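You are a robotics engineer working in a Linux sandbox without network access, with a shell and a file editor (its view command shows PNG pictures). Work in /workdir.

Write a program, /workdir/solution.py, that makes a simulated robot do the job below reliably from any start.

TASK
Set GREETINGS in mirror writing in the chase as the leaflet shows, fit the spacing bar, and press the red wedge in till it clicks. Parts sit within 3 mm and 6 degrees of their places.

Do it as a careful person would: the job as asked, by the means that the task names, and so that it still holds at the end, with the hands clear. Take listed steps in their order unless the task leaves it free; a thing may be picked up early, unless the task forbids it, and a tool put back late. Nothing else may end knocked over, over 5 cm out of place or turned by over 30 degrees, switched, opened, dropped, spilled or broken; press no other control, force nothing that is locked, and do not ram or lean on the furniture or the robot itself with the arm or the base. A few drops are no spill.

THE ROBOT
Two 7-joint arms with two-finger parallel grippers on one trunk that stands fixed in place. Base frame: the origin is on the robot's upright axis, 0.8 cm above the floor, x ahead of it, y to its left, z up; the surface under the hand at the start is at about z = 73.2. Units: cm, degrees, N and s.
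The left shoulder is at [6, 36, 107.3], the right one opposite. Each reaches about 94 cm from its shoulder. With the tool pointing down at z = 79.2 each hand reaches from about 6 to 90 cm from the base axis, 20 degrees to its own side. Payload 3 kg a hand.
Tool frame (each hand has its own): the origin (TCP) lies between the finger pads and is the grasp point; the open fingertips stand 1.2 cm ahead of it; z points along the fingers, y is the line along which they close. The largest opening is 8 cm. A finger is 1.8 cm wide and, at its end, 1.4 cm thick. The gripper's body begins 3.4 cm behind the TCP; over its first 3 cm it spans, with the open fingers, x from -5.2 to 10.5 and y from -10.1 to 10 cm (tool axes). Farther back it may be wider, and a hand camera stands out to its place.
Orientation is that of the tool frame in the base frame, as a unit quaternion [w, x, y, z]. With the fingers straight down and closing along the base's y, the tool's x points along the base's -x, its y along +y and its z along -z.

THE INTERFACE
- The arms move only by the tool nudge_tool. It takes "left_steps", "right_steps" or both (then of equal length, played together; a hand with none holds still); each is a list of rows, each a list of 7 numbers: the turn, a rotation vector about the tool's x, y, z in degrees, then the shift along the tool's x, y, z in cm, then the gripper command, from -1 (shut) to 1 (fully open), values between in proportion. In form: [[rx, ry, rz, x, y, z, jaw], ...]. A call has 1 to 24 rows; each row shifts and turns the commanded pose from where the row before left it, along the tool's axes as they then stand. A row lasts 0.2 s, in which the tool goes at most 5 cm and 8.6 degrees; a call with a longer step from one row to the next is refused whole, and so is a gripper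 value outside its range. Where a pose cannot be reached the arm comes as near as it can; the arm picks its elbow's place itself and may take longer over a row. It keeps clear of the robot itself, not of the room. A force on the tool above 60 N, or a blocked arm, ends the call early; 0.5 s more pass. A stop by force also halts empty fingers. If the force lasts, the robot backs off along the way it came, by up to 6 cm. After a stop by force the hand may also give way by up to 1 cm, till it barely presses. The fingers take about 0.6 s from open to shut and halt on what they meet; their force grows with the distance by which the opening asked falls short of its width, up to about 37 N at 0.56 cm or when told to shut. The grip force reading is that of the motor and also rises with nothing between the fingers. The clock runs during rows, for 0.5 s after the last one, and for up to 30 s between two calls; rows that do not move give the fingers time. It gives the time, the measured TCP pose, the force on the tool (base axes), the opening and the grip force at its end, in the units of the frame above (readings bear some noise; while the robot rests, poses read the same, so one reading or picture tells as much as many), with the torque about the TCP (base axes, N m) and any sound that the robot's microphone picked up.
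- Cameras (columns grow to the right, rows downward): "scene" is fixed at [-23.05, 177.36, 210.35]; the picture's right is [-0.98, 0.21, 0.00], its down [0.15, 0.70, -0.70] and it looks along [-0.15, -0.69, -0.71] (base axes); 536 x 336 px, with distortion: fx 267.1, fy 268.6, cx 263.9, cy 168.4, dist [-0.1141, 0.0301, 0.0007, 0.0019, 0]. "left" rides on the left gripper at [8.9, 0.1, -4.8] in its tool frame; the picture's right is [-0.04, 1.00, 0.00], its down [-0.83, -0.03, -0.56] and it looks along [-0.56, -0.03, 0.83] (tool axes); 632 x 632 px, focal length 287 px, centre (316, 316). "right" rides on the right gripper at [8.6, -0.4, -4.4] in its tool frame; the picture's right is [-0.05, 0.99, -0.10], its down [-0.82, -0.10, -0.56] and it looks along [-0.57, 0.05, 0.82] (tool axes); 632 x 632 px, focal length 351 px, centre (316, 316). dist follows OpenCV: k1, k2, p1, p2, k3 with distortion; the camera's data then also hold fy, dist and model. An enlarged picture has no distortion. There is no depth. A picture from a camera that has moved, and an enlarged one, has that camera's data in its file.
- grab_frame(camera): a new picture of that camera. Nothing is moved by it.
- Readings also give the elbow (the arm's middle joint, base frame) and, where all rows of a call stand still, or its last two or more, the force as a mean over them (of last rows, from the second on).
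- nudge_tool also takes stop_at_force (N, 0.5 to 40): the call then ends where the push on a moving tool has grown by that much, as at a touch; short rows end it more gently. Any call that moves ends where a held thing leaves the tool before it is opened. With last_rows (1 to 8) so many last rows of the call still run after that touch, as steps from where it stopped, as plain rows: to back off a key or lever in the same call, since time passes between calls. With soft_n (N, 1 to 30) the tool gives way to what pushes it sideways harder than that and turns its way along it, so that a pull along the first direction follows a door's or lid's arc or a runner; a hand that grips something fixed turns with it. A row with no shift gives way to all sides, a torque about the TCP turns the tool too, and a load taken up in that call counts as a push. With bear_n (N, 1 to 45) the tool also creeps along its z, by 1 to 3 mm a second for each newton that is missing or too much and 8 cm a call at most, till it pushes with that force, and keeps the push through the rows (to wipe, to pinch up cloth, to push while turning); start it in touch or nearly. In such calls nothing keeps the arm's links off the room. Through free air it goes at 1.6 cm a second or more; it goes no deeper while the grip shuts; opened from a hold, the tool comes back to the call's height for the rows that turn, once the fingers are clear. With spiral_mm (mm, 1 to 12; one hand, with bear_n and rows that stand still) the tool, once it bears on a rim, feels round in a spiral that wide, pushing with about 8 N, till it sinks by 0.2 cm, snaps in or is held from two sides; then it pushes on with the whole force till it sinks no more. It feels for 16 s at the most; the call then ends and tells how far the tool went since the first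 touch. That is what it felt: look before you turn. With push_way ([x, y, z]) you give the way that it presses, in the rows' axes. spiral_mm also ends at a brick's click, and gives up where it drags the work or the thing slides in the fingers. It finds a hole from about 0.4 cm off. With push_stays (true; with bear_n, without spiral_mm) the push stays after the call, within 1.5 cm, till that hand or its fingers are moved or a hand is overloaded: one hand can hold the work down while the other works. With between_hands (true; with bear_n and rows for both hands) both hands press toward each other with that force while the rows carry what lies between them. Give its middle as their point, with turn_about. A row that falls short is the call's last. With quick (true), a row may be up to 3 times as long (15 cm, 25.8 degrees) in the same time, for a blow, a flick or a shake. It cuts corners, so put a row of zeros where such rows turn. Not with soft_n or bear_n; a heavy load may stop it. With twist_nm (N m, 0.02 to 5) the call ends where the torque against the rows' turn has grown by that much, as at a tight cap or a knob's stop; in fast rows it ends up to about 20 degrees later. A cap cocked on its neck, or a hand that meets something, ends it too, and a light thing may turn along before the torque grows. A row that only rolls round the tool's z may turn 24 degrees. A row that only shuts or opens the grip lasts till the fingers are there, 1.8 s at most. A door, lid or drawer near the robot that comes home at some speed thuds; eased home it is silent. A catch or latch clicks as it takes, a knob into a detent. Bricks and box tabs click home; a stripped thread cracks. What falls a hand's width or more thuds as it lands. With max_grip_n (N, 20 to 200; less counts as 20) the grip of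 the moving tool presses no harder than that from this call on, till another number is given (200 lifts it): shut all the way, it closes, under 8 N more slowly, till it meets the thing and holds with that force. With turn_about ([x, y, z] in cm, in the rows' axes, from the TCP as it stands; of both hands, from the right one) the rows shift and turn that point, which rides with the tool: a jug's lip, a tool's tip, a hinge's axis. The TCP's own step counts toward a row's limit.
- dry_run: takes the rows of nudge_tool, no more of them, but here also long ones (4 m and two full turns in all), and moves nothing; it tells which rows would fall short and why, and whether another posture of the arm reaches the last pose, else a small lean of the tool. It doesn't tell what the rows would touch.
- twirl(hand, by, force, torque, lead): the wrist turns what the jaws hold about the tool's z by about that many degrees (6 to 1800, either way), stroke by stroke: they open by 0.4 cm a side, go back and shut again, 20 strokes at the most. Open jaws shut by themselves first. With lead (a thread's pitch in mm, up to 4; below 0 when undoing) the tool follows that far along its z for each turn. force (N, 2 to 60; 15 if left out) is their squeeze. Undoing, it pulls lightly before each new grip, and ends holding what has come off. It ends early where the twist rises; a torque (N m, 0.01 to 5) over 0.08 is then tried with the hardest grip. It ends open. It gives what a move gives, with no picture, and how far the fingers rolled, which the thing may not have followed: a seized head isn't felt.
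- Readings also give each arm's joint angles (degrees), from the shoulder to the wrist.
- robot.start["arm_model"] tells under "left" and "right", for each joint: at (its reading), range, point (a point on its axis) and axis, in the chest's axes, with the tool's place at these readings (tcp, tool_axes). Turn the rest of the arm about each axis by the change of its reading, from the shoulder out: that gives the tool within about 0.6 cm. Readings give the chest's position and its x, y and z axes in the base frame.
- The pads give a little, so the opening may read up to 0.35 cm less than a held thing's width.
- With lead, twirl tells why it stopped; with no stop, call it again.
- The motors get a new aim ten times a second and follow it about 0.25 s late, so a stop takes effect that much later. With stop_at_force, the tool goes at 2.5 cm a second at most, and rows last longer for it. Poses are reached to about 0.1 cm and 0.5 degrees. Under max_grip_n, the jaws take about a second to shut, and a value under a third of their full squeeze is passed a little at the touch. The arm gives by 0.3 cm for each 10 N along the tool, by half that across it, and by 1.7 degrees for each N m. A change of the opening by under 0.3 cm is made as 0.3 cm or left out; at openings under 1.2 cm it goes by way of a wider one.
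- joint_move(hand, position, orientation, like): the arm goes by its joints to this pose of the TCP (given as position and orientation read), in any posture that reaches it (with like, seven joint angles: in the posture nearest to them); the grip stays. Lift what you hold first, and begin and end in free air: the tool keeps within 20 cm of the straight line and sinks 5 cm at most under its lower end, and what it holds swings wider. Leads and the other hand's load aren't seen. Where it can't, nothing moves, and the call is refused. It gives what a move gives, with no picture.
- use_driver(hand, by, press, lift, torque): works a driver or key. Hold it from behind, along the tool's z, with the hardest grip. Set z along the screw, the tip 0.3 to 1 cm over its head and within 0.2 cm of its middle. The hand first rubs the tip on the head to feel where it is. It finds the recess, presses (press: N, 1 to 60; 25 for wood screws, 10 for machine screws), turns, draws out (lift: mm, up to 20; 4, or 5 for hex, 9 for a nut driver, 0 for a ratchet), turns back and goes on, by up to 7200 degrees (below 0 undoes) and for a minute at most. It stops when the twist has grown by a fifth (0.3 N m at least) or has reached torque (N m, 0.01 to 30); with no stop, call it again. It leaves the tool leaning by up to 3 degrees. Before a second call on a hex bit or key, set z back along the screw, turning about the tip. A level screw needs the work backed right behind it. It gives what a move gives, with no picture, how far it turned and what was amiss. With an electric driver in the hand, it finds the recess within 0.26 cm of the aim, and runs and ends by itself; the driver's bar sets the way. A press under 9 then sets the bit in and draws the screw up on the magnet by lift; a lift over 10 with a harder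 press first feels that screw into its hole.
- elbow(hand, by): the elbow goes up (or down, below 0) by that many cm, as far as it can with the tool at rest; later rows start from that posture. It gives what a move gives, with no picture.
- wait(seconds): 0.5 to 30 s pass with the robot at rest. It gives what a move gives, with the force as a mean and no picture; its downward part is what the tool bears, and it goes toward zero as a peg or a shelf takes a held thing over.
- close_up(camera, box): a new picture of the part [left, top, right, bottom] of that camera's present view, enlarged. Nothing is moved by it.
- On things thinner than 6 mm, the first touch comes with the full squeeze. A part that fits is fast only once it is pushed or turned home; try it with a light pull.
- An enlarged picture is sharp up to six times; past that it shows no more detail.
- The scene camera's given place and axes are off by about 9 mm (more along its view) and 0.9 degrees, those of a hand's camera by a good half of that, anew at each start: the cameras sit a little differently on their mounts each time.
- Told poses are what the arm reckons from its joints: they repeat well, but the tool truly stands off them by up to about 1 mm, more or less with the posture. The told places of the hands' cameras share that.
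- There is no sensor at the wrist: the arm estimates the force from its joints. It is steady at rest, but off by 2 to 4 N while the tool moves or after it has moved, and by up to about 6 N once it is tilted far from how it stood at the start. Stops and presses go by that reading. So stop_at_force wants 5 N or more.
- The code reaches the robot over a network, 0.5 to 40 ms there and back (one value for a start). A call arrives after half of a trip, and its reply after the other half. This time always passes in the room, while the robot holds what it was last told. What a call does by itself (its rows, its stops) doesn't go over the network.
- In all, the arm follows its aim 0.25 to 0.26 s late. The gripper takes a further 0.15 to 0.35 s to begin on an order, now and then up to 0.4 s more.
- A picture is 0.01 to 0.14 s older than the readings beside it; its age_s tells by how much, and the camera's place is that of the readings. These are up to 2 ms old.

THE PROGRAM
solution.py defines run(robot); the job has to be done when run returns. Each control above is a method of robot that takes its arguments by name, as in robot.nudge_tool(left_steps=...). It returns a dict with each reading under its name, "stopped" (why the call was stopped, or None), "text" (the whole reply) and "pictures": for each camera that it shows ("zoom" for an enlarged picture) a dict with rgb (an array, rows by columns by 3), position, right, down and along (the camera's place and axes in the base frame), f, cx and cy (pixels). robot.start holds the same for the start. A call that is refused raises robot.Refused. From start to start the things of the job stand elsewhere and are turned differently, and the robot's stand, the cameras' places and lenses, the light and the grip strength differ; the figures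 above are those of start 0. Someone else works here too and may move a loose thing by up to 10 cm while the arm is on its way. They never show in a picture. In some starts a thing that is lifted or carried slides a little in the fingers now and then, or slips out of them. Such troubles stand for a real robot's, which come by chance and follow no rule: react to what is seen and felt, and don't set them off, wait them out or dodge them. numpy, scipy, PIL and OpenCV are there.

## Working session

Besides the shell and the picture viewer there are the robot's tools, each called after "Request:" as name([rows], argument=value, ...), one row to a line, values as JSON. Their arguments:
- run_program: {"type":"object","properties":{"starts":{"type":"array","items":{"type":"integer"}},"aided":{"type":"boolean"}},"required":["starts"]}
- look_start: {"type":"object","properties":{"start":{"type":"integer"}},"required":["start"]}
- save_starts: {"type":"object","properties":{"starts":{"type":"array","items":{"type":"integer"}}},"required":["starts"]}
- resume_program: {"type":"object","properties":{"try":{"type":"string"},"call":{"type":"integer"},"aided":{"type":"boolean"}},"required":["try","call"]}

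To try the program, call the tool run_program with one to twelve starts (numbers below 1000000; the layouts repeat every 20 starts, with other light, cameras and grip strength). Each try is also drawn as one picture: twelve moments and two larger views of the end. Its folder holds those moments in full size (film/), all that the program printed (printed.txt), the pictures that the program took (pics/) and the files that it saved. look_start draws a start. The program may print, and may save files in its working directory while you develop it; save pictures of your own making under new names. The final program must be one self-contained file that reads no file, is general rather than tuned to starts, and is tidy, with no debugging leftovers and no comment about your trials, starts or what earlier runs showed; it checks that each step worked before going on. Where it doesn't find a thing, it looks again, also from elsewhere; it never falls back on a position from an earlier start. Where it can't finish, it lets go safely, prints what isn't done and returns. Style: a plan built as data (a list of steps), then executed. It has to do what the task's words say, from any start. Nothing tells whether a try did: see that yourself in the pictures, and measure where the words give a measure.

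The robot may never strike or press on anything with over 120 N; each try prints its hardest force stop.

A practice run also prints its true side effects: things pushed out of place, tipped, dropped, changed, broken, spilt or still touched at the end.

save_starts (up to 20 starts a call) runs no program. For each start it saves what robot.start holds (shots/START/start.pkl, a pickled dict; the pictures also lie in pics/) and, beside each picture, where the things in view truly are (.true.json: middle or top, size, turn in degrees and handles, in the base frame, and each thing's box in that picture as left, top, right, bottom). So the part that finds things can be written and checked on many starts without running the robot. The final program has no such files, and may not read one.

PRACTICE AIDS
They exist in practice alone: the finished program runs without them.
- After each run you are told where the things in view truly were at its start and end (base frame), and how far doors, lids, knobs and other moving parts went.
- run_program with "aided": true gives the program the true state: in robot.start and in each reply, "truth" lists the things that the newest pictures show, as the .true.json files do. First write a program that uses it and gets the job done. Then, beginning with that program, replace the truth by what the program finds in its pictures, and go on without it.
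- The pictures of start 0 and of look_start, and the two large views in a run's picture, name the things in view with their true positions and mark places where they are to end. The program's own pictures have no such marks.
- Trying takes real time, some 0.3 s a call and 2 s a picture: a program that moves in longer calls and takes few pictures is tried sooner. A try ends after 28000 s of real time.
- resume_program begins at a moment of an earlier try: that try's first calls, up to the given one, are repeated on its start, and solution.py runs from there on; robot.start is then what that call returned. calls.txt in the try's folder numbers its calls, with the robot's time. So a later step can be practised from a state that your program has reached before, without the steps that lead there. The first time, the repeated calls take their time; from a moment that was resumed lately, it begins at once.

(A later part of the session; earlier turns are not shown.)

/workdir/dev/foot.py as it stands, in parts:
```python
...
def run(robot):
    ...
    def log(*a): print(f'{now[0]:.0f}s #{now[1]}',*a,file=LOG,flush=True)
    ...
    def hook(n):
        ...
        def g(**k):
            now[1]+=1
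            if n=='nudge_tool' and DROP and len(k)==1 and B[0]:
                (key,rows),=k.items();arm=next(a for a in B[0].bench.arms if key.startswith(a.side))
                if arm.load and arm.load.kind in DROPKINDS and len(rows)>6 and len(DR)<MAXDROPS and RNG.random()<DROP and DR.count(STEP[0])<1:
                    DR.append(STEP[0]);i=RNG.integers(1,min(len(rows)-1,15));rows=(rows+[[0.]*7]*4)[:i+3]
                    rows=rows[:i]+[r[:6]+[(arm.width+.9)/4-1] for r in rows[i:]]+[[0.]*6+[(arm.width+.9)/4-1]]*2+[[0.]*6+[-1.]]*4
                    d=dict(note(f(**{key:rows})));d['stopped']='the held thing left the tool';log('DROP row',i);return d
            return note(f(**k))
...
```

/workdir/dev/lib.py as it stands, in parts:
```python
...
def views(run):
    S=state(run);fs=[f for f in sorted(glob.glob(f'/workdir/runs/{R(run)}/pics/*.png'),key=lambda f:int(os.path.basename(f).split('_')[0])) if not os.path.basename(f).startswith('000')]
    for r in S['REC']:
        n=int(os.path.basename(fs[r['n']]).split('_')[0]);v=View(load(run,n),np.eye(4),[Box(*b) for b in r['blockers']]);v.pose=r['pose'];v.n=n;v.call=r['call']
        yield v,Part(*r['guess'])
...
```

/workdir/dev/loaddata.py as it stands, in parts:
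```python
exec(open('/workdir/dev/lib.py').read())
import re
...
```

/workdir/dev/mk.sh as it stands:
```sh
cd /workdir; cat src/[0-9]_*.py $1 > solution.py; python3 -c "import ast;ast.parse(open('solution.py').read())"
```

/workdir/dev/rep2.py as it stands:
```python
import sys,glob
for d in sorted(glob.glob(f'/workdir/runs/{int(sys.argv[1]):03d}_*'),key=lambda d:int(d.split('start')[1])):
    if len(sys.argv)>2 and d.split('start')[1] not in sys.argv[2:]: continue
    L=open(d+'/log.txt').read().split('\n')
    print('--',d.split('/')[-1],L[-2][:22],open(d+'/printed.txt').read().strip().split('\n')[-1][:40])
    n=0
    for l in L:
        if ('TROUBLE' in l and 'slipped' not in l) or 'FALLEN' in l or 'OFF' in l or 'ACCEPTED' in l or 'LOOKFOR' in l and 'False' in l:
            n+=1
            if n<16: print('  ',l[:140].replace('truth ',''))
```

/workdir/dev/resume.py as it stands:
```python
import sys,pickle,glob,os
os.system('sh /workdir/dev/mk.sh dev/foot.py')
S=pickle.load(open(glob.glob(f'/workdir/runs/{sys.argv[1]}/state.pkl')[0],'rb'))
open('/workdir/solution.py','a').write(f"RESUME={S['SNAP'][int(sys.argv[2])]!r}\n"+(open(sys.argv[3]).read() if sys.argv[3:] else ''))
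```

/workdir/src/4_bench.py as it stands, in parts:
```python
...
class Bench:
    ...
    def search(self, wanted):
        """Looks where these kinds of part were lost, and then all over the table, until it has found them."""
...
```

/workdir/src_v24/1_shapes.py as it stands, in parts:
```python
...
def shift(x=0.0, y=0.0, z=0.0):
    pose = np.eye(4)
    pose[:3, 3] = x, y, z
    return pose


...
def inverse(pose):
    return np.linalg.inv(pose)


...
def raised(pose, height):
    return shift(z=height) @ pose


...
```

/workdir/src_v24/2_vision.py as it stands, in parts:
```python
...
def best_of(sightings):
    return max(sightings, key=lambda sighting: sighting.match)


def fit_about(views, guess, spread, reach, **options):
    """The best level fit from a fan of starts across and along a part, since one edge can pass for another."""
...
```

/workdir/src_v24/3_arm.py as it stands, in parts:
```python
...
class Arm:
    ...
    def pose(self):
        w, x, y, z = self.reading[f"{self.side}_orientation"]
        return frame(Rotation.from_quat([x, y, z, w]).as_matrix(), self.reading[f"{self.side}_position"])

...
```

Request:
run_program(starts=[110,112,114,115,116,117,118,119], aided=true)

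```text
start 110: the program ran to its end; ended at 772 s after 449 calls; force stops 0; side effects: none; picture: runs/026_start110/film.png
truly, at the start (base frame, cm): type chase middle [66.3, -18.1, 75.6], turned -69.0 degrees; letter g block middle [67.1, 20.7, 76.3], turned -113.0 degrees; letter r block middle [66.9, 5.1, 76.3], turned -158.0 degrees; letter e block middle [71.6, 6.5, 76.3], turned 112.0 degrees; letter e block middle [60.2, 18.1, 76.3], turned -145.0 degrees; letter t block middle [69.9, 10.7, 76.3], turned -19.0 degrees; letter i block middle [79.3, 9.3, 76.3], turned 88.0 degrees; letter n block middle [72.4, 19.7, 76.3], turned 174.0 degrees; letter g block middle [63.5, 9.7, 76.3], turned 86.0 degrees; letter s block middle [67.2, 14.8, 76.3], turned -121.0 degrees; spacing bar middle [74.6, -44.1, 76.1], turned -166.0 degrees; red wedge middle [72.4, -38.8, 76.1], turned -47.0 degrees; letter o block middle [61.7, 13.8, 76.3], turned -65.0 degrees; furniture tray middle [75.1, -42.6, 75.1], turned -90.0 degrees; letter l block middle [71.2, 24.3, 76.3], turned -67.0 degrees; type tray middle [68.8, 14.0, 75.1], turned -65.0 degrees
truly, at the end (base frame, cm): type chase middle [66.3, -18.1, 75.6], turned -69.0 degrees; letter g block middle [63.3, -12.9, 76.6], turned -69.0 degrees; letter r block middle [68.0, -25.1, 76.6], turned -69.0 degrees; letter e block middle [67.2, -23.0, 76.6], turned -69.0 degrees; letter e block middle [66.5, -21.1, 76.6], turned -69.0 degrees; letter t block middle [65.7, -19.0, 76.6], turned -69.0 degrees; letter i block middle [65.1, -17.4, 76.6], turned 111.0 degrees; letter n block middle [64.4, -15.5, 76.6], turned -69.0 degrees; letter g block middle [68.9, -27.5, 76.6], turned -69.0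 degrees; letter s block middle [62.5, -10.6, 76.6], turned -69.0 degrees; spacing bar middle [67.9, -17.4, 76.5], turned 111.0 degrees; red wedge middle [61.8, -8.8, 76.5], turned -70.0 degrees; red t-shirt middle [77.8, -79.8, 78.6], its own corners (two of the hem, then the upper outer ends) [[76.1, -76.6, 75.3], [75.0, -79.1, 75.3], [80.3, -87.1, 75.2], [70.2, -70.5, 75.2]], the middle of its top edge [80.4, -74.4, 75.3], 20% lying open; shirt basket middle [77.4, -79.8, 77.1], turned -85.0 degrees; furniture tray middle [75.1, -42.6, 75.1], turned -90.0 degrees
While trying to set letter 6, I: the I slipped out of the fingers.
While trying to set letter 7, N: the N slipped out of the fingers.
While trying to set letter 9, S: the S slipped out of the fingers.
Done: the type is set, the bar is in and the wedge has clicked.

start 112: the program ran to its end; ended at 1026 s after 548 calls; force stops 0; side effects: none; picture: runs/026_start112/film.png
truly, at the start (base frame, cm): type chase middle [56.1, -14.7, 74.1], turned -136.0 degrees; letter g block middle [57.3, 27.2, 74.7], turned -69.0 degrees; letter r block middle [54.1, 8.3, 74.7], turned -99.0 degrees; letter e block middle [59.6, 22.9, 74.7], turned -39.0 degrees; letter e block middle [61.2, 17.4, 74.7], turned -3.0 degrees; letter t block middle [60.4, 10.8, 74.7], turned 111.0 degrees; letter i block middle [68.1, 12.1, 74.7], turned 130.0 degrees; letter n block middle [67.8, 23.4, 74.7], turned -141.0 degrees; letter g block middle [53.9, 12.5, 74.7], turned -84.0 degrees; letter s block middle [50.9, 27.3, 74.7], turned 10.0 degrees; spacing bar middle [59.9, -40.0, 74.6], turned -179.0 degrees; red wedge middle [57.9, -36.2, 74.6], turned 131.0 degrees; letter o block middle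 [52.8, 20.0, 74.9], turned -75.0 degrees; type leaflet middle [86.4, -12.8, 86.5], turned -91.0 degrees; letter l block middle [65.3, 29.6, 74.7], turned -77.0 degrees; type tray middle [60.6, 19.0, 73.7], turned -75.0 degrees
truly, at the end (base frame, cm): type chase middle [55.7, -14.9, 74.1], turned -136.0 degrees; letter g block middle [48.5, -20.7, 75.1], turned -136.0 degrees; letter r block middle [50.2, -19.0, 75.1], turned -136.0 degrees; letter e block middle [51.8, -17.5, 75.1], turned -136.0 degrees; letter e block middle [53.2, -16.2, 75.1], turned -136.0 degrees; letter t block middle [54.6, -14.7, 75.1], turned -136.0 degrees; letter i block middle [55.8, -13.6, 75.1], turned 44.0 degrees; letter n block middle [57.2, -12.3, 75.1], turned -136.0 degrees; letter g block middle [59.1, -10.5, 75.1], turned -136.0 degrees; letter s block middle [60.8, -8.8, 75.1], turned -136.0 degrees; spacing bar middle [56.8, -16.0, 75.0], turned -136.0 degrees; red wedge middle [62.1, -7.5, 75.0], turned -135.0 degrees; red t-shirt middle [58.0, -74.9, 77.2], its own corners (two of the hem, then the upper outer ends) [[56.7, -71.5, 73.8], [55.2, -73.8, 73.8], [59.4, -82.5, 73.8], [51.7, -64.7, 73.8]], the middle of its top edge [61.3, -69.9, 73.8], 20% lying open; shirt basket middle [57.5, -74.9, 75.8], turned -93.0 degrees; furniture tray middle [60.5, -37.7, 73.7], turned -77.0 degrees; letter l block middle [65.3, 29.6, 74.7], turned -77.0 degrees
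While trying to set letter 1, G: the G slipped out of the fingers.
While trying to set letter 5, T: the T slipped out of the fingers.
While trying to set letter 5, T: the fingers did not get hold of the T.
While trying to set letter 7, N: the N slipped out of the fingers.
While trying to set letter 8, G: the G slipped out of the fingers.
Done: the type is set, the bar is in and the wedge has clicked.

start 114: the program ran to its end; ended at 679 s after 407 calls; force stops 0; side effects: none; picture: runs/026_start114/film.png
truly, at the start (base frame, cm): type chase middle [66.3, -5.9, 74.2], turned -90.0 degrees; letter g block middle [73.1, 33.0, 74.9], turned 81.0 degrees; letter r block middle [74.0, 20.1, 74.9], turned -161.0 degrees; letter e block middle [71.8, 26.4, 74.9], turned 45.0 degrees; letter e block middle [67.4, 13.9, 74.9], turned -16.0 degrees; letter t block middle [65.5, 29.9, 74.9], turned -177.0 degrees; letter i block middle [81.6, 13.4, 74.9], turned -75.0 degrees; letter n block middle [81.6, 26.8, 74.9], turned 47.0 degrees; letter g block middle [67.0, 19.7, 74.9], turned -57.0 degrees; letter s block middle [72.6, 13.8, 74.9], turned -94.0 degrees; spacing bar middle [70.2, -35.2, 74.7], turned 176.0 degrees; red wedge middle [68.7, -29.9, 74.8], turned 165.0 degrees; letter o block middle [65.6, 25.3, 74.9], turned -87.0 degrees; type tray middle [73.1, 22.8, 73.8], turned -87.0 degrees; letter l block middle [79.9, 31.9, 74.8], turned -89.0 degrees; letter a block middle [80.6, 20.4, 74.9], turned 96.0 degrees
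truly, at the end (base frame, cm): type chase middle [66.3, -5.9, 74.2], turned -90.0 degrees; letter g block middle [65.4, -0.1, 75.3], turned -90.0 degrees; letter r block middle [65.5, -13.0, 75.3], turned -90.0 degrees; letter e block middle [65.4, -8.7, 75.3], turned -90.0 degrees; letter e block middle [65.4, -10.8, 75.3], turned -90.0 degrees; letter t block middle [65.4, -6.6, 75.3], turned -90.0 degrees; letter i block middle [65.4, -4.9, 75.3], turned -90.0 degrees; letter n block middle [65.4, -2.9, 75.3], turned -90.0 degrees; letter g block middle [65.5, -15.6, 75.3], turned -90.0 degrees; letter s block middle [65.3, 2.3, 75.3], turned -89.0 degrees; spacing bar middle [68.0, -5.9, 75.1], turned 90.0 degrees; red wedge middle [65.4, 4.3, 75.2], turned 90.0 degrees; red t-shirt middle [70.1, -69.4, 77.2], its own corners (two of the hem, then the upper outer ends) [[68.8, -66.0, 73.9], [67.3, -68.3, 73.9], [71.6, -76.9, 73.8], [63.7, -59.2, 73.8]], the middle of its top edge [73.3, -64.3, 73.9], 20% lying open; shirt basket middle [69.6, -69.3, 75.8], turned -92.0 degrees; furniture tray middle [70.1, -33.2, 73.7], turned -94.0 degrees
While trying to set letter 4, E: the E slipped out of the fingers.
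While trying to set letter 6, I: the I slipped out of the fingers.
Done: the type is set, the bar is in and the wedge has clicked.

start 115: the program ran to its end; ended at 891 s after 511 calls; force stops 0; side effects: none; picture: runs/026_start115/film.png
truly, at the start (base frame, cm): type chase middle [80.2, -28.1, 75.4], turned -85.0 degrees; letter g block middle [85.3, 12.5, 76.0], turned -122.0 degrees; letter r block middle [69.2, -0.6, 76.0], turned -85.0 degrees; letter e block middle [71.9, 18.4, 76.0], turned 80.0 degrees; letter e block middle [74.7, 8.0, 76.0], turned -129.0 degrees; letter t block middle [75.0, 0.3, 76.0], turned -13.0 degrees; letter i block middle [83.6, -1.1, 76.0], turned 163.0 degrees; letter n block middle [68.8, 7.8, 76.0], turned 177.0 degrees; letter g block middle [76.5, 18.3, 76.0], turned 155.0 degrees; letter s block middle [78.3, 13.5, 76.0], turned 153.0 degrees; spacing bar middle [73.7, -53.3, 75.9], turned -166.0 degrees; red wedge middle [73.3, -48.4, 75.9], turned 8.0 degrees; letter o block middle [70.0, 12.7, 76.0], turned -94.0 degrees; type tray middle [76.9, 9.4, 74.9], turned -94.0 degrees; letter l block middle [84.5, 17.6, 76.1], turned -96.0 degrees; letter a block middle [83.8, 6.1, 76.0], turned 89.0 degrees
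truly, at the end (base frame, cm): type chase middle [80.2, -28.1, 75.4], turned -85.0 degrees; letter g block middle [78.8, -22.7, 76.4], turned -84.0 degrees; letter r block middle [79.9, -34.9, 76.4], turned -85.0 degrees; letter e block middle [79.6, -30.9, 76.4], turned -85.0 degrees; letter e block middle [79.7, -32.8, 76.4], turned -85.0 degrees; letter t block middle [79.4, -28.8, 76.4], turned -85.0 degrees; letter i block middle [79.2, -27.2, 76.4], turned 95.0 degrees; letter n block middle [79.1, -25.3, 76.4], turned -85.0 degrees; letter g block middle [80.2, -37.3, 76.4], turned -85.0 degrees; letter s block middle [78.6, -20.4, 76.4], turned -85.0 degrees; spacing bar middle [81.7, -28.0, 76.2], turned -85.0 degrees; red wedge middle [78.4, -18.5, 76.3], turned 95.0 degrees; furniture tray middle [74.9, -51.9, 74.9], turned -90.0 degrees; red t-shirt middle [74.4, -85.5, 78.4], its own corners (two of the hem, then the upper outer ends) [[73.1, -82.1, 75.1], [71.7, -84.4, 75.1], [75.9, -93.1, 75.1], [68.0, -75.4, 75.0]], the middle of its top edge [77.6, -80.4, 75.1], 20% lying open; shirt basket middle [74.0, -85.5, 77.0], turned -92.0 degrees
While trying to set letter 4, E: the E slipped out of the fingers.
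While trying to set letter 6, I: the I slipped out of the fingers.
While trying to set letter 8, G: the G slipped out of the fingers.
Done: the type is set, the bar is in and the wedge has clicked.

start 116: the program ran to its end; ended at 829 s after 484 calls; force stops 0; side effects: none; picture: runs/026_start116/film.png
truly, at the start (base frame, cm): type chase middle [67.9, -20.6, 74.4], turned -83.0 degrees; letter g block middle [56.1, 0.4, 75.0], turned 58.0 degrees; letter r block middle [63.2, 10.0, 75.0], turned 167.0 degrees; letter e block middle [62.7, 1.0, 75.0], turned -74.0 degrees; letter e block middle [57.9, 6.0, 75.0], turned -174.0 degrees; letter t block middle [63.8, 5.0, 75.0], turned 111.0 degrees; letter i block middle [69.5, -0.8, 75.0], turned 0.0 degrees; letter n block middle [70.5, 11.2, 75.0], turned -20.0 degrees; letter g block middle [64.9, 15.4, 75.0], turned 148.0 degrees; letter s block middle [55.8, 15.1, 75.0], turned -143.0 degrees; spacing bar middle [71.1, -47.9, 74.9], turned -162.0 degrees; red wedge middle [64.4, -45.6, 74.9], turned -69.0 degrees; letter o block middle [57.1, 10.5, 75.1], turned -91.0 degrees; type tray middle [63.8, 7.7, 73.9], turned -91.0 degrees; furniture tray middle [68.9, -45.7, 73.9], turned -70.0 degrees; letter l block middle [70.6, 15.8, 75.0], turned -93.0 degrees
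truly, at the end (base frame, cm): type chase middle [67.9, -20.6, 74.4], turned -83.0 degrees; letter g block middle [66.3, -15.1, 75.4], turned -83.0 degrees; letter r block middle [67.8, -27.8, 75.4], turned -83.0 degrees; letter e block middle [67.6, -25.6, 75.4], turned -83.0 degrees; letter e block middle [67.3, -23.5, 75.4], turned -83.0 degrees; letter t block middle [67.1, -21.4, 75.4], turned -83.0 degrees; letter i block middle [66.9, -19.7, 75.4], turned -83.0 degrees; letter n block middle [66.6, -17.8, 75.4], turned -83.0 degrees; letter g block middle [68.1, -30.3, 75.4], turned -83.0 degrees; letter s block middle [66.0, -12.6, 75.4], turned -83.0 degrees; spacing bar middle [69.6, -20.4, 75.2], turned -83.0 degrees; red wedge middle [65.8, -10.7, 75.3], turned -83.0 degrees; furniture tray middle [68.9, -45.7, 73.9], turned -70.0 degrees; red t-shirt middle [73.3, -82.7, 77.4], its own corners (two of the hem, then the upper outer ends) [[71.6, -79.5, 74.0], [70.5, -82.0, 74.0], [75.9, -90.0, 74.0], [65.7, -73.5, 74.0]], the middle of its top edge [75.9, -77.3, 74.0], 20% lying open; shirt basket middle [72.9, -82.7, 75.8], turned -84.0 degrees
While trying to set letter 1, G: the G slipped out of the fingers.
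While trying to set letter 4, E: the E slipped out of the fingers.
While trying to set letter 8, G: the G slipped out of the fingers.
Done: the type is set, the bar is in and the wedge has clicked.

start 117: the program ran to its end; ended at 956 s after 487 calls; force stops 0; side effects: none; picture: runs/026_start117/film.png
truly, at the start (base frame, cm): type chase middle [63.3, -10.2, 74.8], turned -96.0 degrees; letter g block middle [72.6, 25.9, 75.4], turned 12.0 degrees; letter r block middle [58.4, 17.9, 75.4], turned -151.0 degrees; letter e block middle [66.7, 28.2, 75.4], turned 59.0 degrees; letter e block middle [63.6, 32.1, 75.4], turned -92.0 degrees; letter t block middle [65.0, 18.7, 75.4], turned -93.0 degrees; letter i block middle [71.2, 13.9, 75.4], turned -116.0 degrees; letter n block middle [61.0, 22.7, 75.4], turned 49.0 degrees; letter g block middle [69.0, 33.6, 75.4], turned 127.0 degrees; letter s block middle [66.1, 23.1, 75.4], turned -117.0 degrees; spacing bar middle [62.9, -37.8, 75.2], turned 172.0 degrees; red wedge middle [63.1, -32.7, 75.3], turned -125.0 degrees; letter o block middle [60.6, 28.9, 75.5], turned -102.0 degrees; type leaflet middle [90.1, -7.8, 87.2], turned -91.0 degrees; type tray middle [66.8, 24.8, 74.3], turned -102.0 degrees; letter a block middle [72.9, 20.8, 75.5], turned 81.0 degrees
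truly, at the end (base frame, cm): type chase middle [63.3, -10.2, 74.8], turned -96.0 degrees; letter g block middle [61.4, -19.3, 75.8], turned -96.0 degrees; letter r block middle [61.7, -16.9, 75.8], turned -96.0 degrees; letter e block middle [62.2, -12.8, 75.8], turned -96.0 degrees; letter e block middle [61.9, -14.7, 75.8], turned -96.0 degrees; letter t block middle [62.4, -10.8, 75.8], turned -96.0 degrees; letter i block middle [62.6, -9.1, 75.8], turned -96.0 degrees; letter n block middle [62.8, -7.3, 75.8], turned -96.0 degrees; letter g block middle [63.0, -4.7, 75.8], turned -96.0 degrees; letter s block middle [63.3, -2.3, 75.8], turned -96.0 degrees; spacing bar middle [64.9, -10.4, 75.6], turned 84.0 degrees; red wedge middle [63.5, -0.4, 75.7], turned -97.0 degrees; red t-shirt middle [63.7, -69.2, 77.8], its own corners (two of the hem, then the upper outer ends) [[62.4, -65.9, 74.5], [60.9, -68.2, 74.5], [65.4, -76.8, 74.4], [57.2, -59.2, 74.4]], the middle of its top edge [66.9, -64.1, 74.5], 20% lying open; shirt basket middle [63.3, -69.2, 76.4], turned -91.0 degrees; furniture tray middle [64.1, -35.8, 74.3], turned -94.0 degrees; letter o block middle [60.6, 28.9, 75.5], turned -102.0 degrees
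While trying to set letter 1, G: the G slipped out of the fingers.
While trying to set letter 2, R: the R slipped out of the fingers.
While trying to set letter 5, T: the T slipped out of the fingers.
While trying to set letter 6, I: the I slipped out of the fingers.
While trying to set letter 8, G: the G slipped out of the fingers.
While trying to put the red wedge in its gap: the wedge slipped out of the fingers.
Done: the type is set, the bar is in and the wedge has clicked.

start 118: the program ran to its end; ended at 761 s after 437 calls; force stops 0; side effects: none; picture: runs/026_start118/film.png
truly, at the start (base frame, cm): type chase middle [65.7, -22.7, 75.6], turned -87.0 degrees; letter g block middle [75.0, 13.6, 76.2], turned -8.0 degrees; letter r block middle [69.5, 15.8, 76.2], turned -37.0 degrees; letter e block middle [62.3, 10.1, 76.2], turned -22.0 degrees; letter e block middle [64.5, 20.2, 76.2], turned -147.0 degrees; letter t block middle [70.6, 7.4, 76.2], turned -160.0 degrees; letter i block middle [75.7, 0.2, 76.2], turned -73.0 degrees; letter n block middle [69.1, 21.9, 76.2], turned 23.0 degrees; letter g block middle [62.3, 4.3, 76.2], turned -30.0 degrees; letter s block middle [68.3, 3.3, 76.2], turned 81.0 degrees; spacing bar middle [66.9, -49.2, 76.1], turned -160.0 degrees; red wedge middle [65.5, -45.5, 76.1], turned 98.0 degrees; letter o block middle [63.5, 15.5, 76.2], turned -95.0 degrees; letter l block middle [77.5, 20.5, 76.3], turned -97.0 degrees; type tray middle [70.0, 11.9, 75.1], turned -95.0 degrees; letter a block middle [76.5, 8.3, 76.2], turned 88.0 degrees
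truly, at the end (base frame, cm): type chase middle [65.7, -22.7, 75.6], turned -87.0 degrees; letter g block middle [64.5, -17.1, 76.6], turned -87.0 degrees; letter r block middle [65.3, -29.8, 76.6], turned -87.0 degrees; letter e block middle [65.1, -27.6, 76.6], turned -87.0 degrees; letter e block middle [65.0, -25.6, 76.6], turned -87.0 degrees; letter t block middle [64.9, -23.5, 76.6], turned -87.0 degrees; letter i block middle [64.8, -21.7, 76.6], turned -87.0 degrees; letter n block middle [64.7, -19.8, 76.6], turned -87.0 degrees; letter g block middle [65.4, -32.2, 76.6], turned -87.0 degrees; letter s block middle [64.4, -14.7, 76.6], turned -86.0 degrees; spacing bar middle [67.3, -22.6, 76.4], turned -87.0 degrees; red wedge middle [64.3, -12.8, 76.5], turned 93.0 degrees; red t-shirt middle [67.8, -83.0, 78.6], its own corners (two of the hem, then the upper outer ends) [[66.5, -79.7, 75.3], [65.0, -82.0, 75.3], [69.5, -90.6, 75.2], [61.3, -73.0, 75.2]], the middle of its top edge [71.0, -77.9, 75.2], 20% lying open; furniture tray middle [67.5, -47.6, 75.1], turned -75.0 degrees; shirt basket middle [67.4, -83.0, 77.1], turned -91.0 degrees
While trying to set letter 2, R: the R slipped out of the fingers.
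While trying to set letter 4, E: the E slipped out of the fingers.
While trying to set letter 9, S: the S slipped out of the fingers.
Done: the type is set, the bar is in and the wedge has clicked.

start 119: the program ran to its end; ended at 1183 s after 629 calls; force stops 0; side effects: none; picture: runs/026_start119/film.png
truly, at the start (base frame, cm): type chase middle [63.1, -19.3, 75.3], turned -65.0 degrees; letter g block middle [77.4, 18.2, 76.0], turned -34.0 degrees; letter r block middle [72.3, 21.0, 76.0], turned -87.0 degrees; letter e block middle [74.1, 5.6, 76.0], turned 21.0 degrees; letter e block middle [70.7, 11.7, 76.0], turned -155.0 degrees; letter t block middle [66.4, 22.3, 76.0], turned -115.0 degrees; letter i block middle [80.5, 6.9, 76.0], turned -119.0 degrees; letter n block middle [64.6, 4.9, 76.0], turned 120.0 degrees; letter g block middle [66.1, 9.7, 76.0], turned -105.0 degrees; letter s block middle [71.1, 16.3, 76.0], turned 94.0 degrees; spacing bar middle [59.7, -46.4, 75.8], turned 156.0 degrees; red wedge middle [60.9, -39.9, 75.9], turned -8.0 degrees; letter o block middle [65.5, 16.6, 76.0], turned -88.0 degrees; type tray middle [72.7, 14.0, 74.8], turned -88.0 degrees; letter l block middle [79.6, 22.4, 75.9], turned -90.0 degrees; letter a block middle [79.9, 11.5, 76.0], turned 95.0 degrees
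truly, at the end (base frame, cm): type chase middle [63.1, -19.3, 75.3], turned -65.0 degrees; letter g block middle [59.9, -14.4, 76.4], turned -65.0 degrees; letter r block middle [65.3, -26.3, 76.4], turned -65.0 degrees; letter e block middle [64.3, -24.2, 76.4], turned -65.0 degrees; letter e block middle [63.5, -22.3, 76.4], turned -65.0 degrees; letter t block middle [62.6, -20.3, 76.4], turned -65.0 degrees; letter i block middle [61.9, -18.7, 76.4], turned 115.0 degrees; letter n block middle [61.0, -16.9, 76.4], turned -65.0 degrees; letter g block middle [66.3, -28.6, 76.4], turned -65.0 degrees; letter s block middle [58.8, -12.1, 76.4], turned -65.0 degrees; spacing bar middle [64.7, -18.5, 76.2], turned 115.0 degrees; red wedge middle [58.0, -10.2, 76.3], turned -65.0 degrees; red t-shirt middle [51.8, -79.3, 78.3], its own corners (two of the hem, then the upper outer ends) [[51.3, -75.8, 75.0], [49.4, -77.7, 75.0], [51.8, -87.1, 75.0], [47.7, -68.1, 74.9]], the middle of its top edge [56.0, -75.0, 75.0], 20% lying open; shirt basket middle [51.4, -79.2, 77.0], turned -103.0 degrees; furniture tray middle [60.8, -43.9, 74.8], turned -114.0 degrees
While trying to set letter 5, T: the T slipped out of the fingers.
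While trying to set letter 8, G: the G slipped out of the fingers.
While trying to set letter 8, G: the G slipped out of the fingers.
While trying to set letter 8, G: the fingers did not get hold of the G.
While trying to set letter 9, S: the S slipped out of the fingers.
While trying to put the red wedge in its gap: the wedge slipped out of the fingers.
Done: the type is set, the bar is in and the wedge has clicked.
```

```bash
cd /workdir; python3 dev/rep2.py 26 112 119 | cut -c1-130; python3 dev/resume.py 025_start110 393; echo "Typesetter.locked=False;DROP=1" >> solution.py; sed -i 's/i=RNG.integers(1,min(len(rows)-1,15))/i=5/' solution.py
```

```text
-- 026_start112 1026s #548 cpu 288.576 Done: the type is set, the bar is in and
   141s #71   FALLEN G 4 [50.98 -9.18  1.29] lie 90 moved 4.0 err [0.08 0.02 0.1 ] -55.1 tilt 90
   342s #192   FALLEN T 4 [63.53  4.23  1.07] lie 180 moved 6.6 err [ 3.13 -6.57 -1.31] -22.3 tilt 0
   399s #205 TROUBLE the fingers did not get hold of the T
   433s #224   FALLEN T 4 [63.54  4.24  1.04] lie 179 moved 0.1 err [ 3.14 -6.56 -1.34] 157.5 tilt 0
   648s #337   FALLEN N 4 [63.48  7.21  1.77] lie 10 moved 5.1 err [-0.02  0.01 -0.01] 0.3 tilt 11
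   793s #407   FALLEN G 4 [46.22 -6.25  1.08] lie 180 moved 2.5 err [ 0.02  0.05 -0.01] 179.9 tilt 180
-- 026_start119 1183s #629 cpu 323.367 Done: the type is set, the bar is in and
   342s #214   FALLEN T 4 [68.29  7.14  1.53] lie 90 moved 4.2 err [ 0.09  0.04 -0.  ] 178.6 tilt 90
   605s #358   FALLEN G 4 [69.18 -2.35  1.12] lie 180 moved 12.1 err [ -7.62 -17.65  -1.31] -33.9 tilt 0
   685s #385   FALLEN G 4 [60.05  0.04  1.13] lie 180 moved 2.6 err [ 0.05  0.14 -0.01] -0.3 tilt 180
   738s #396 TROUBLE the fingers did not get hold of the G
   773s #414   FALLEN G 4 [60.01 -0.07  1.13] lie 180 moved 0.1 err [ 0.01  0.03 -0.  ] 0.4 tilt 180
   943s #499   FALLEN S 4 [63.29 -1.42  1.17] lie 0 moved 3.0 err [0.09 0.08 0.03] -0.5 tilt 0
   1095s #586   FALLEN wedge 4 [ 60.27 -33.97   1.03] lie 0 moved 5.6 err [-0.03  0.03 -0.01] 179.3 tilt 0
```

Request:
resume_program(try="025_start110", call=393, aided=true)

```text
start 110: the program ran to its end; ended at 804 s after 63 calls; force stops 0; side effects: none; picture: runs/027_start110/film.png
truly, at the start (base frame, cm): type chase middle [66.3, -18.1, 75.6], turned -69.0 degrees; letter g block middle [67.1, 20.7, 76.3], turned -113.0 degrees; letter r block middle [66.9, 5.1, 76.3], turned -158.0 degrees; letter e block middle [71.6, 6.5, 76.3], turned 112.0 degrees; letter e block middle [60.2, 18.1, 76.3], turned -145.0 degrees; letter t block middle [69.9, 10.7, 76.3], turned -19.0 degrees; letter i block middle [79.3, 9.3, 76.3], turned 88.0 degrees; letter n block middle [72.4, 19.7, 76.3], turned 174.0 degrees; letter g block middle [63.5, 9.7, 76.3], turned 86.0 degrees; letter s block middle [67.2, 14.8, 76.3], turned -121.0 degrees; spacing bar middle [74.6, -44.1, 76.1], turned -166.0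 degrees; red wedge middle [72.4, -38.8, 76.1], turned -47.0 degrees; letter o block middle [61.7, 13.8, 76.3], turned -65.0 degrees; furniture tray middle [75.1, -42.6, 75.1], turned -90.0 degrees; letter l block middle [71.2, 24.3, 76.3], turned -67.0 degrees; type tray middle [68.8, 14.0, 75.1], turned -65.0 degrees
truly, at the end (base frame, cm): type chase middle [66.3, -18.1, 75.6], turned -69.0 degrees; letter g block middle [63.4, -13.0, 76.6], turned -69.0 degrees; letter r block middle [68.0, -25.1, 76.6], turned -69.0 degrees; letter e block middle [67.2, -23.0, 76.6], turned -69.0 degrees; letter e block middle [66.5, -21.1, 76.6], turned -69.0 degrees; letter t block middle [65.7, -19.1, 76.6], turned -69.0 degrees; letter i block middle [65.1, -17.5, 76.6], turned 111.0 degrees; letter n block middle [64.4, -15.6, 76.6], turned -69.0 degrees; letter g block middle [68.9, -27.5, 76.6], turned -69.0 degrees; letter s block middle [62.5, -10.7, 76.6], turned -69.0 degrees; spacing bar middle [67.9, -17.5, 76.5], turned 111.0 degrees; red wedge middle [61.8, -8.8, 76.5], turned -70.0 degrees; red t-shirt middle [77.8, -79.8, 78.6], its own corners (two of the hem, then the upper outer ends) [[76.1, -76.6, 75.3], [75.0, -79.1, 75.3], [80.3, -87.1, 75.2], [70.2, -70.5, 75.2]], the middle of its top edge [80.4, -74.4, 75.3], 20% lying open; shirt basket middle [77.4, -79.8, 77.1], turned -85.0 degrees; furniture tray middle [75.1, -42.6, 75.1], turned -90.0 degrees
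While trying to put the red wedge in its gap: the wedge slipped out of the fingers.
Done: the type is set, the bar is in and the wedge has clicked.
```

```bash
cd /workdir; grep -v "SEAT.* 0.3 " runs/027_start110/log.txt | cut -c1-140 | head -28; grep -B4 -A14 "did not get hold" runs/026_start119/log.txt | grep -v "SEAT\|chase"| cut -c1-190;  grep -B4 "did not get hold" runs/026_start112/log.txt | cut -c1-190; python3 - <<'E'
import numpy as np
np.set_printoptions(suppress=True,linewidth=170,precision=2)
for s,c in ((119,396),(112,205)):
    J=np.loadtxt(f'/workdir/runs/026_start{s}/joints.txt');print(J[(J[:,0]>c-5)&(J[:,0]<=c)][:,[0,8,9,10,19,20,21,23,24,25,26,27,28]])
E
```

```text
680s #0 == put the red wedge in its gap
688s #4   scan 7 w wedge truth err [-0.01 -0.04  0.07] -179.7 tilt 0
694s #9  pick wedge right final q-0 tilt-0 lie0>0 cost 0.3 True [ 72.39 -38.84  77.2 ] w 3.0
698s #10 DROP row 5
698s #10 TROUBLE the wedge slipped out of the fingers
707s #15   LOOKFOR wedge True [ 66.59 -22.57  80.66]
709s #17   scan 13 nothing
722s #24   FALLEN wedge 4 [ 68.39 -27.33   4.12] lie 0 moved 5.1 truth err [-0.01 -0.03 -0.02] -179.9 tilt 0
752s #26   chase m0.98 v1.00 [ 66.33 -18.07  76.42] -69.29 0.00
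752s #27  SEAT G 0.45 [ 0.02 -0.21] -0.2 m0.44 v0.70 c-0.00 OFF
752s #27  SEAT R 0.45 [ 0.01 -0.  ] -0.1 m0.93 v1.00 c0.34 
752s #27  SEAT E 0.45 [-0.03  0.01] 0.0 m0.77 v1.00 c0.33 
752s #27  SEAT E 0.45 [ 0.02 -0.  ] 0.0 m0.77 v1.00 c0.34 
752s #27  SEAT T 0.45 [0.07 0.01] 0.2 m0.79 v0.82 c0.35 
752s #27  SEAT I 0.45 [0.08 0.02] 0.4 m0.89 v0.69 c0.36 
752s #27  SEAT G 0.45 [ 0.06 -0.  ] 1.5 m0.74 v0.72 c0.34 
752s #27  SEAT S 0.45 [0. 0.] -0.7 m0.74 v0.69 c0.33 
752s #27    barfit 1 m0.96 v1.00 truth err [-0.05  0.01 -0.08] 179.8 tilt 0
752s #27    barfit 1 m0.96 v1.00 truth err [-0.05  0.01 -0.08] 179.8 tilt 0
752s #27  SEAT bar 0.45 [-0.   -0.04] 0.1 m0.96 v1.00 c0.48 
752s #27  next wedge 0.45 [ 0.39 -0.14] -0.2 m0.75 v0.51 c0.00 
752s #27 == put the red wedge in its gap
760s #30   scan 7 w wedge truth err [-0.03 -0.01 -0.02] 179.8 tilt 0
769s #36  pick wedge right final q-0 tilt-0 lie0>0 cost 0.2 True [ 68.37 -27.31  79.81] w 3.0
772s #38   chase m0.97 v0.34 [ 66.3  -18.12  76.46] -69.22 0.00
772s #39   load m1.00 [ 0.26 -0.01  0.45] 0.9 truth err [-0.02 -0.03  0.03] -0.2 tilt 1
779s #46   chase m0.96 v0.44 [ 66.3  -18.15  76.44] -69.26 0.00
779s #47  SEAT wedge 0.8 [-0.11 -0.03] -1.4 m0.65 v0.77 c0.57 
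721s #388  next G 0.45 [ 0.28 -0.15] 0.0 m0.37 v0.61 c0.00 
721s #388 == set letter 8, G
732s #391   scan 7 G G truth err [-0.02  0.17 -0.01] -0.5 tilt 180
737s #395   STOPPED stopped in row 4 (right hand): the force on the tool changed by as muc [-0.9, 0.7, -0.7] [1.0, -1.4, 0.8]
738s #396 TROUBLE the fingers did not get hold of the G
748s #402  next G 0.45 [-0.08 -0.14] -0.1 m0.39 v0.71 c0.01 
748s #402 == set letter 8, G
748s #402   LOOKFOR G True [59.99  0.07 74.43]
760s #407   scan 13 nothing
773s #414   FALLEN G 4 [60.01 -0.07  1.13] lie 180 moved 0.1 truth err [ 0.01  0.03 -0.  ] 0.4 tilt 180
812s #418   scan 7 G G truth err [-0.02  0.13 -0.  ] 0.4 tilt 180
381s #196  next T 0.45 [-0.08 -0.05] 0.1 m0.35 v0.74 c0.00 
381s #196 == set letter 5, T
393s #200   scan 7 T T truth err [ 3.06 -6.54 -1.31] -22.1 tilt 0
398s #204   STOPPED stopped in row 5 (right hand): the force on the tool changed by as muc [-0.2, -0.3, -0.7] [0.2, 0.8, 0.2]
399s #205 TROUBLE the fingers did not get hold of the T
[[392.    53.97  63.99  98.48  58.97   0.9   78.31  -0.8    0.7   -0.8    0.3    0.2   -1.9 ]
 [393.    53.97  64.    98.47  59.01   1.03  78.28  -0.8    0.8   -0.8    1.1    0.5   -2.2 ]
 [394.    53.97  64.    98.47  58.98   0.9   78.27  -0.8    0.8   -0.7    1.8    0.6   -1.5 ]
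 [395.    53.96  64.    98.48  59.07   0.97  76.63  -0.9    0.7   -0.7    1.    -1.4    0.8 ]
 [396.    53.96  64.    98.48  59.05   0.97  76.61  -0.9    0.8   -0.7    1.1   -1.4    0.8 ]]
[[201.    53.83  64.04  97.18  62.28   4.36  77.17   0.1   -1.    -0.6    0.2    0.8   -1.7 ]
 [202.    53.83  64.04  97.18  62.28   4.35  77.15   0.2   -0.9   -0.7    0.     0.7   -1.4 ]
 [203.    53.83  64.04  97.18  62.3    4.25  77.06   0.2   -0.9   -0.7   -0.4    0.8   -1.3 ]
 [204.    53.84  64.03  97.18  62.26   4.28  75.56  -0.2   -0.3   -0.7    0.2    0.8    0.2 ]
 [205.    53.83  64.04  97.18  62.27   4.2   75.59  -0.3    0.    -0.7   -0.1    0.7   -0.8 ]]
```

```bash
cd /workdir; cat > dev/margins.py <<'E'
import glob,re,sys,numpy as np
np.set_printoptions(suppress=True,precision=2,linewidth=170)
rows={}
for r in sys.argv[1:]:
  for f in glob.glob(f'/workdir/runs/{int(r):03d}_*/log.txt'):
    L=open(f).read().split('\n')
    for i,l in enumerate(L):
        m=re.search(r'#(\d+) +SEAT (\w+) ([\d.]+) \[(.*?)\] (\S+) m(\S+) v(\S+) c(\S+)',l)
        tag=f.split('/')[-2][1:].replace('_start','/')
        if m:
            alone='SEAT' not in L[i-1] and 'SEAT' not in L[i+1] and 'next' not in L[i+1] and not (m[2]=='bar' and 'SEAT' in L[i-3])
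            k=(m[2] if len(m[2])>1 else 'letter','inspect' if alone else 'review')
            rows.setdefault(k,[]).append((float(m[6]),float(m[8]),round(float(np.hypot(*map(float,m[4].split()))),2),abs(float(m[5])),m[2],tag+'#'+m[1]+('!' if 'OFF' in l else '')))
        m=re.search(r'#(\d+) +chase m(\S+) v(\S+)',l)
        if m: rows.setdefault(('chase',''),[]).append((float(m[2]),float(m[3]),0,0,'',tag+'#'+m[1]))
for k,v in sorted(rows.items()):
    print(k,len(v))
    p=lambda x:' | '.join(' '.join(map(str,e)) for e in x)
    print('  m:',p(sorted(v)[:5]))
    print('  c:',p(sorted((e for e in v if k[0]!='letter' or e[0]<.85),key=lambda e:e[1])[:5]))
    if k[0]!='chase': print('  d:',p(sorted(v,key=lambda e:-e[2])[:4]));print('  a:',p(sorted(v,key=lambda e:-e[3])[:3]))
E
python3 dev/margins.py 20 23 24 25 26
```

```text
('bar', 'inspect') 41
  m: 0.52 0.57 0.61 0.1 bar 24/102#381! | 0.68 0.42 0.03 0.0 bar 26/110#413 | 0.68 0.59 0.45 0.1 bar 20/80#387 | 0.79 0.46 0.02 0.0 bar 20/83#415 | 0.81 0.61 0.08 0.1 bar 23/93#388
  c: 0.91 0.4 0.09 0.1 bar 20/81#364 | 0.83 0.41 0.08 0.2 bar 23/99#382 | 0.88 0.42 0.07 0.1 bar 25/110#393 | 0.68 0.42 0.03 0.0 bar 26/110#413 | 0.79 0.46 0.02 0.0 bar 20/83#415
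  d: 0.52 0.57 0.61 0.1 bar 24/102#381! | 0.83 0.59 0.46 0.3 bar 23/92#291! | 0.68 0.59 0.45 0.1 bar 20/80#387 | 0.93 0.53 0.13 0.2 bar 25/109#614
  a: 0.89 0.5 0.02 0.4 bar 23/82#413 | 0.86 0.72 0.01 0.3 bar 20/85#388 | 0.83 0.59 0.46 0.3 bar 23/92#291!
('bar', 'review') 47
  m: 0.85 0.51 0.04 0.2 bar 26/119#628 | 0.86 0.55 0.03 0.2 bar 23/94#328 | 0.87 0.63 0.23 1.2 bar 20/80#461 | 0.87 0.65 0.21 1.0 bar 20/80#530 | 0.88 0.63 0.37 1.2 bar 20/80#498
  c: 0.96 0.47 0.04 0.2 bar 20/81#407 | 0.92 0.48 0.06 0.0 bar 26/110#448 | 0.9 0.5 0.05 0.0 bar 26/115#510 | 0.85 0.51 0.04 0.2 bar 26/119#628 | 0.93 0.52 0.04 0.0 bar 20/83#458
  d: 0.88 0.65 0.37 0.9 bar 20/80#424 | 0.88 0.63 0.37 1.2 bar 20/80#498 | 0.88 0.65 0.24 1.2 bar 20/80#598 | 0.87 0.63 0.23 1.2 bar 20/80#461
  a: 0.87 0.63 0.23 1.2 bar 20/80#461 | 0.88 0.63 0.37 1.2 bar 20/80#498 | 0.88 0.65 0.24 1.2 bar 20/80#598
('chase', '') 1109
  m: 0.77 0.96 0 0  24/102#351 | 0.81 0.53 0 0  23/82#377 | 0.81 0.63 0 0  23/82#342 | 0.84 0.46 0 0  20/80#405 | 0.84 0.46 0 0  20/80#514
  c: 0.99 0.32 0 0  20/89#418 | 0.97 0.34 0 0  26/110#424 | 0.89 0.36 0 0  24/104#482 | 0.98 0.36 0 0  26/110#380 | 0.98 0.37 0 0  20/89#375
('letter', 'inspect') 380
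  m: 0.47 0.08 0.12 0.2 G 25/110#412! | 0.54 0.03 0.16 1.4 E 23/99#135! | 0.64 -0.14 0.22 0.2 T 23/93#217! | 0.72 0.01 0.5 0.2 E 23/91#115! | 0.81 -0.04 0.1 7.7 I 23/82#232!
  c: 0.64 -0.14 0.22 0.2 T 23/93#217! | 0.81 -0.04 0.1 7.7 I 23/82#232! | 0.72 0.01 0.5 0.2 E 23/91#115! | 0.54 0.03 0.16 1.4 E 23/99#135! | 0.47 0.08 0.12 0.2 G 25/110#412!
  d: 0.72 0.01 0.5 0.2 E 23/91#115! | 0.96 0.64 0.42 0.5 I 26/119#303 | 0.94 0.06 0.34 0.0 I 25/113#304 | 0.98 0.64 0.33 0.0 I 25/111#218
  a: 0.81 -0.04 0.1 7.7 I 23/82#232! | 0.9 0.27 0.15 4.4 I 23/96#266 | 0.94 0.1 0.03 1.6 I 23/82#321
('letter', 'review') 832
  m: 0.71 0.41 0.09 0.1 N 24/103#402 | 0.71 0.5 0.04 0.6 S 25/111#394 | 0.72 0.31 0.24 0.1 T 23/98#334 | 0.72 0.4 0.04 1.0 E 26/115#297 | 0.72 0.41 0.01 0.0 E 20/80#598
  c: 0.72 0.31 0.24 0.1 T 23/98#334 | 0.76 0.31 0.04 0.0 E 25/110#205 | 0.78 0.31 0.02 0.1 E 25/110#258 | 0.8 0.31 0.05 0.0 E 26/110#369 | 0.81 0.31 0.14 0.8 I 26/112#341
  d: 0.87 0.49 0.36 0.0 I 25/111#239 | 0.87 0.48 0.31 9.7 T 23/82#238! | 0.93 0.41 0.31 0.1 I 25/113#322 | 0.85 0.4 0.25 0.0 S 24/102#352
  a: 0.87 0.48 0.31 9.7 T 23/82#238! | 0.77 0.45 0.03 1.8 I 20/80#598 | 0.78 0.37 0.02 1.8 G 26/112#196
('wedge', 'inspect') 38
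  m: 0.69 0.6 0.11 0.4 wedge 25/111#378 | 0.69 0.69 0.11 0.9 wedge 25/113#441 | 0.72 0.59 0.12 0.9 wedge 26/110#433 | 0.72 0.59 0.16 0.6 wedge 23/93#408 | 0.72 0.71 0.13 0.6 wedge 26/114#393
  c: 0.81 0.41 0.13 0.1 wedge 23/98#316 | 0.82 0.45 0.1 1.4 wedge 24/103#450 | 0.76 0.47 0.16 0.6 wedge 23/99#402 | 0.77 0.48 0.15 0.8 wedge 26/112#536 | 0.82 0.5 0.12 1.5 wedge 20/83#435
  d: 0.84 0.59 0.17 0.2 wedge 26/118#420 | 0.89 0.64 0.16 0.0 wedge 23/91#353 | 0.76 0.47 0.16 0.6 wedge 23/99#402 | 0.72 0.59 0.16 0.6 wedge 23/93#408
  a: 0.85 0.68 0.09 1.7 wedge 20/87#355 | 0.75 0.82 0.1 1.6 wedge 26/116#460 | 0.82 0.5 0.12 1.5 wedge 20/83#435
('wedge', 'review') 38
  m: 0.77 0.56 0.05 0.0 wedge 25/107#531 | 0.8 0.73 0.04 0.1 wedge 23/90#325 | 0.82 0.55 0.03 0.6 wedge 25/109#655 | 0.82 0.63 0.05 0.8 wedge 25/111#394 | 0.82 0.68 0.06 0.1 wedge 23/82#446
  c: 0.95 0.41 0.04 0.6 wedge 23/99#417 | 0.92 0.43 0.04 0.0 wedge 23/98#334 | 0.86 0.51 0.06 0.1 wedge 20/81#407 | 0.89 0.53 0.05 0.1 wedge 20/89#440 | 0.94 0.54 0.03 0.6 wedge 24/104#504
  d: 0.89 0.9 0.08 0.1 wedge 23/92#330 | 0.82 0.77 0.07 0.5 wedge 20/85#423 | 0.89 0.55 0.07 0.1 wedge 24/103#465 | 0.9 0.76 0.07 0.3 wedge 25/113#460
  a: 0.84 0.61 0.05 1.2 wedge 20/83#458 | 0.91 0.74 0.04 1.0 wedge 20/87#372 | 0.88 0.6 0.04 1.0 wedge 23/93#423
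```

```bash
cd /workdir; cat > /tmp/t7.py <<'E'
exec(open('/workdir/dev/lib.py').read())
import re
for d in sorted(glob.glob('/workdir/runs/02[56]*')):
    run=os.path.basename(d);c=[int(l.split()[1][1:]) for l in open(d+'/log.txt') if 'SEAT wedge 0.8' in l]
    for v,g in views(run):
        if v.call in c and g.kind=='wedge':
            g=replace(g,pose=g.pose@shift(x=.3));out=[]
            for h in (0,.2,.35,.5,.7):
                s=best_of(fit_about([v],replace(g,solid=so,pose=raised(g.pose,h)),.3,.1) for so in (True,False));out.append(s.match)
            s=best_of(fit_about([v],replace(g,solid=so),.3,.1,lift=.5) for so in (True,False))
            print(run,np.array(out),round(s.match,2),(inverse(g.pose)@s.part.pose)[:3,3])
E
python3 /tmp/t7.py
```

```text
025_start106 [0.791 0.987 0.848 0.758 0.666] 0.99 [0.048 0.014 0.203]
025_start107 [0.794 0.963 0.888 0.801 0.438] 0.97 [ 0.046 -0.01   0.179]
025_start108 [0.822 0.991 0.853 0.834 0.798] 0.99 [-0.041 -0.014  0.183]
025_start109 [0.811 0.977 0.821 0.697 0.644] 0.99 [0.019 0.008 0.162]
025_start111 [0.69  0.974 0.881 0.799 0.541] 0.98 [0.069 0.007 0.218]
025_start113 [0.686 0.965 0.932 0.844 0.63 ] 0.98 [0.068 0.035 0.248]
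026_start110 [0.717 0.972 0.883 0.744 0.493] 0.97 [0.05  0.019 0.205]
026_start112 [0.772 0.978 0.876 0.752 0.548] 0.98 [ 0.04  -0.004  0.221]
026_start114 [0.72  0.976 0.925 0.824 0.501] 0.98 [0.056 0.035 0.227]
026_start115 [0.828 0.995 0.878 0.722 0.567] 1.0 [0.015 0.021 0.184]
026_start116 [0.752 0.991 0.883 0.791 0.509] 0.99 [ 0.068 -0.004  0.205]
026_start117 [0.786 0.984 0.9   0.819 0.683] 0.99 [0.031 0.04  0.211]
026_start118 [0.84  0.985 0.903 0.848 0.698] 0.99 [ 0.023 -0.024  0.207]
026_start119 [0.805 0.984 0.894 0.765 0.621] 0.98 [ 0.023 -0.003  0.197]
```

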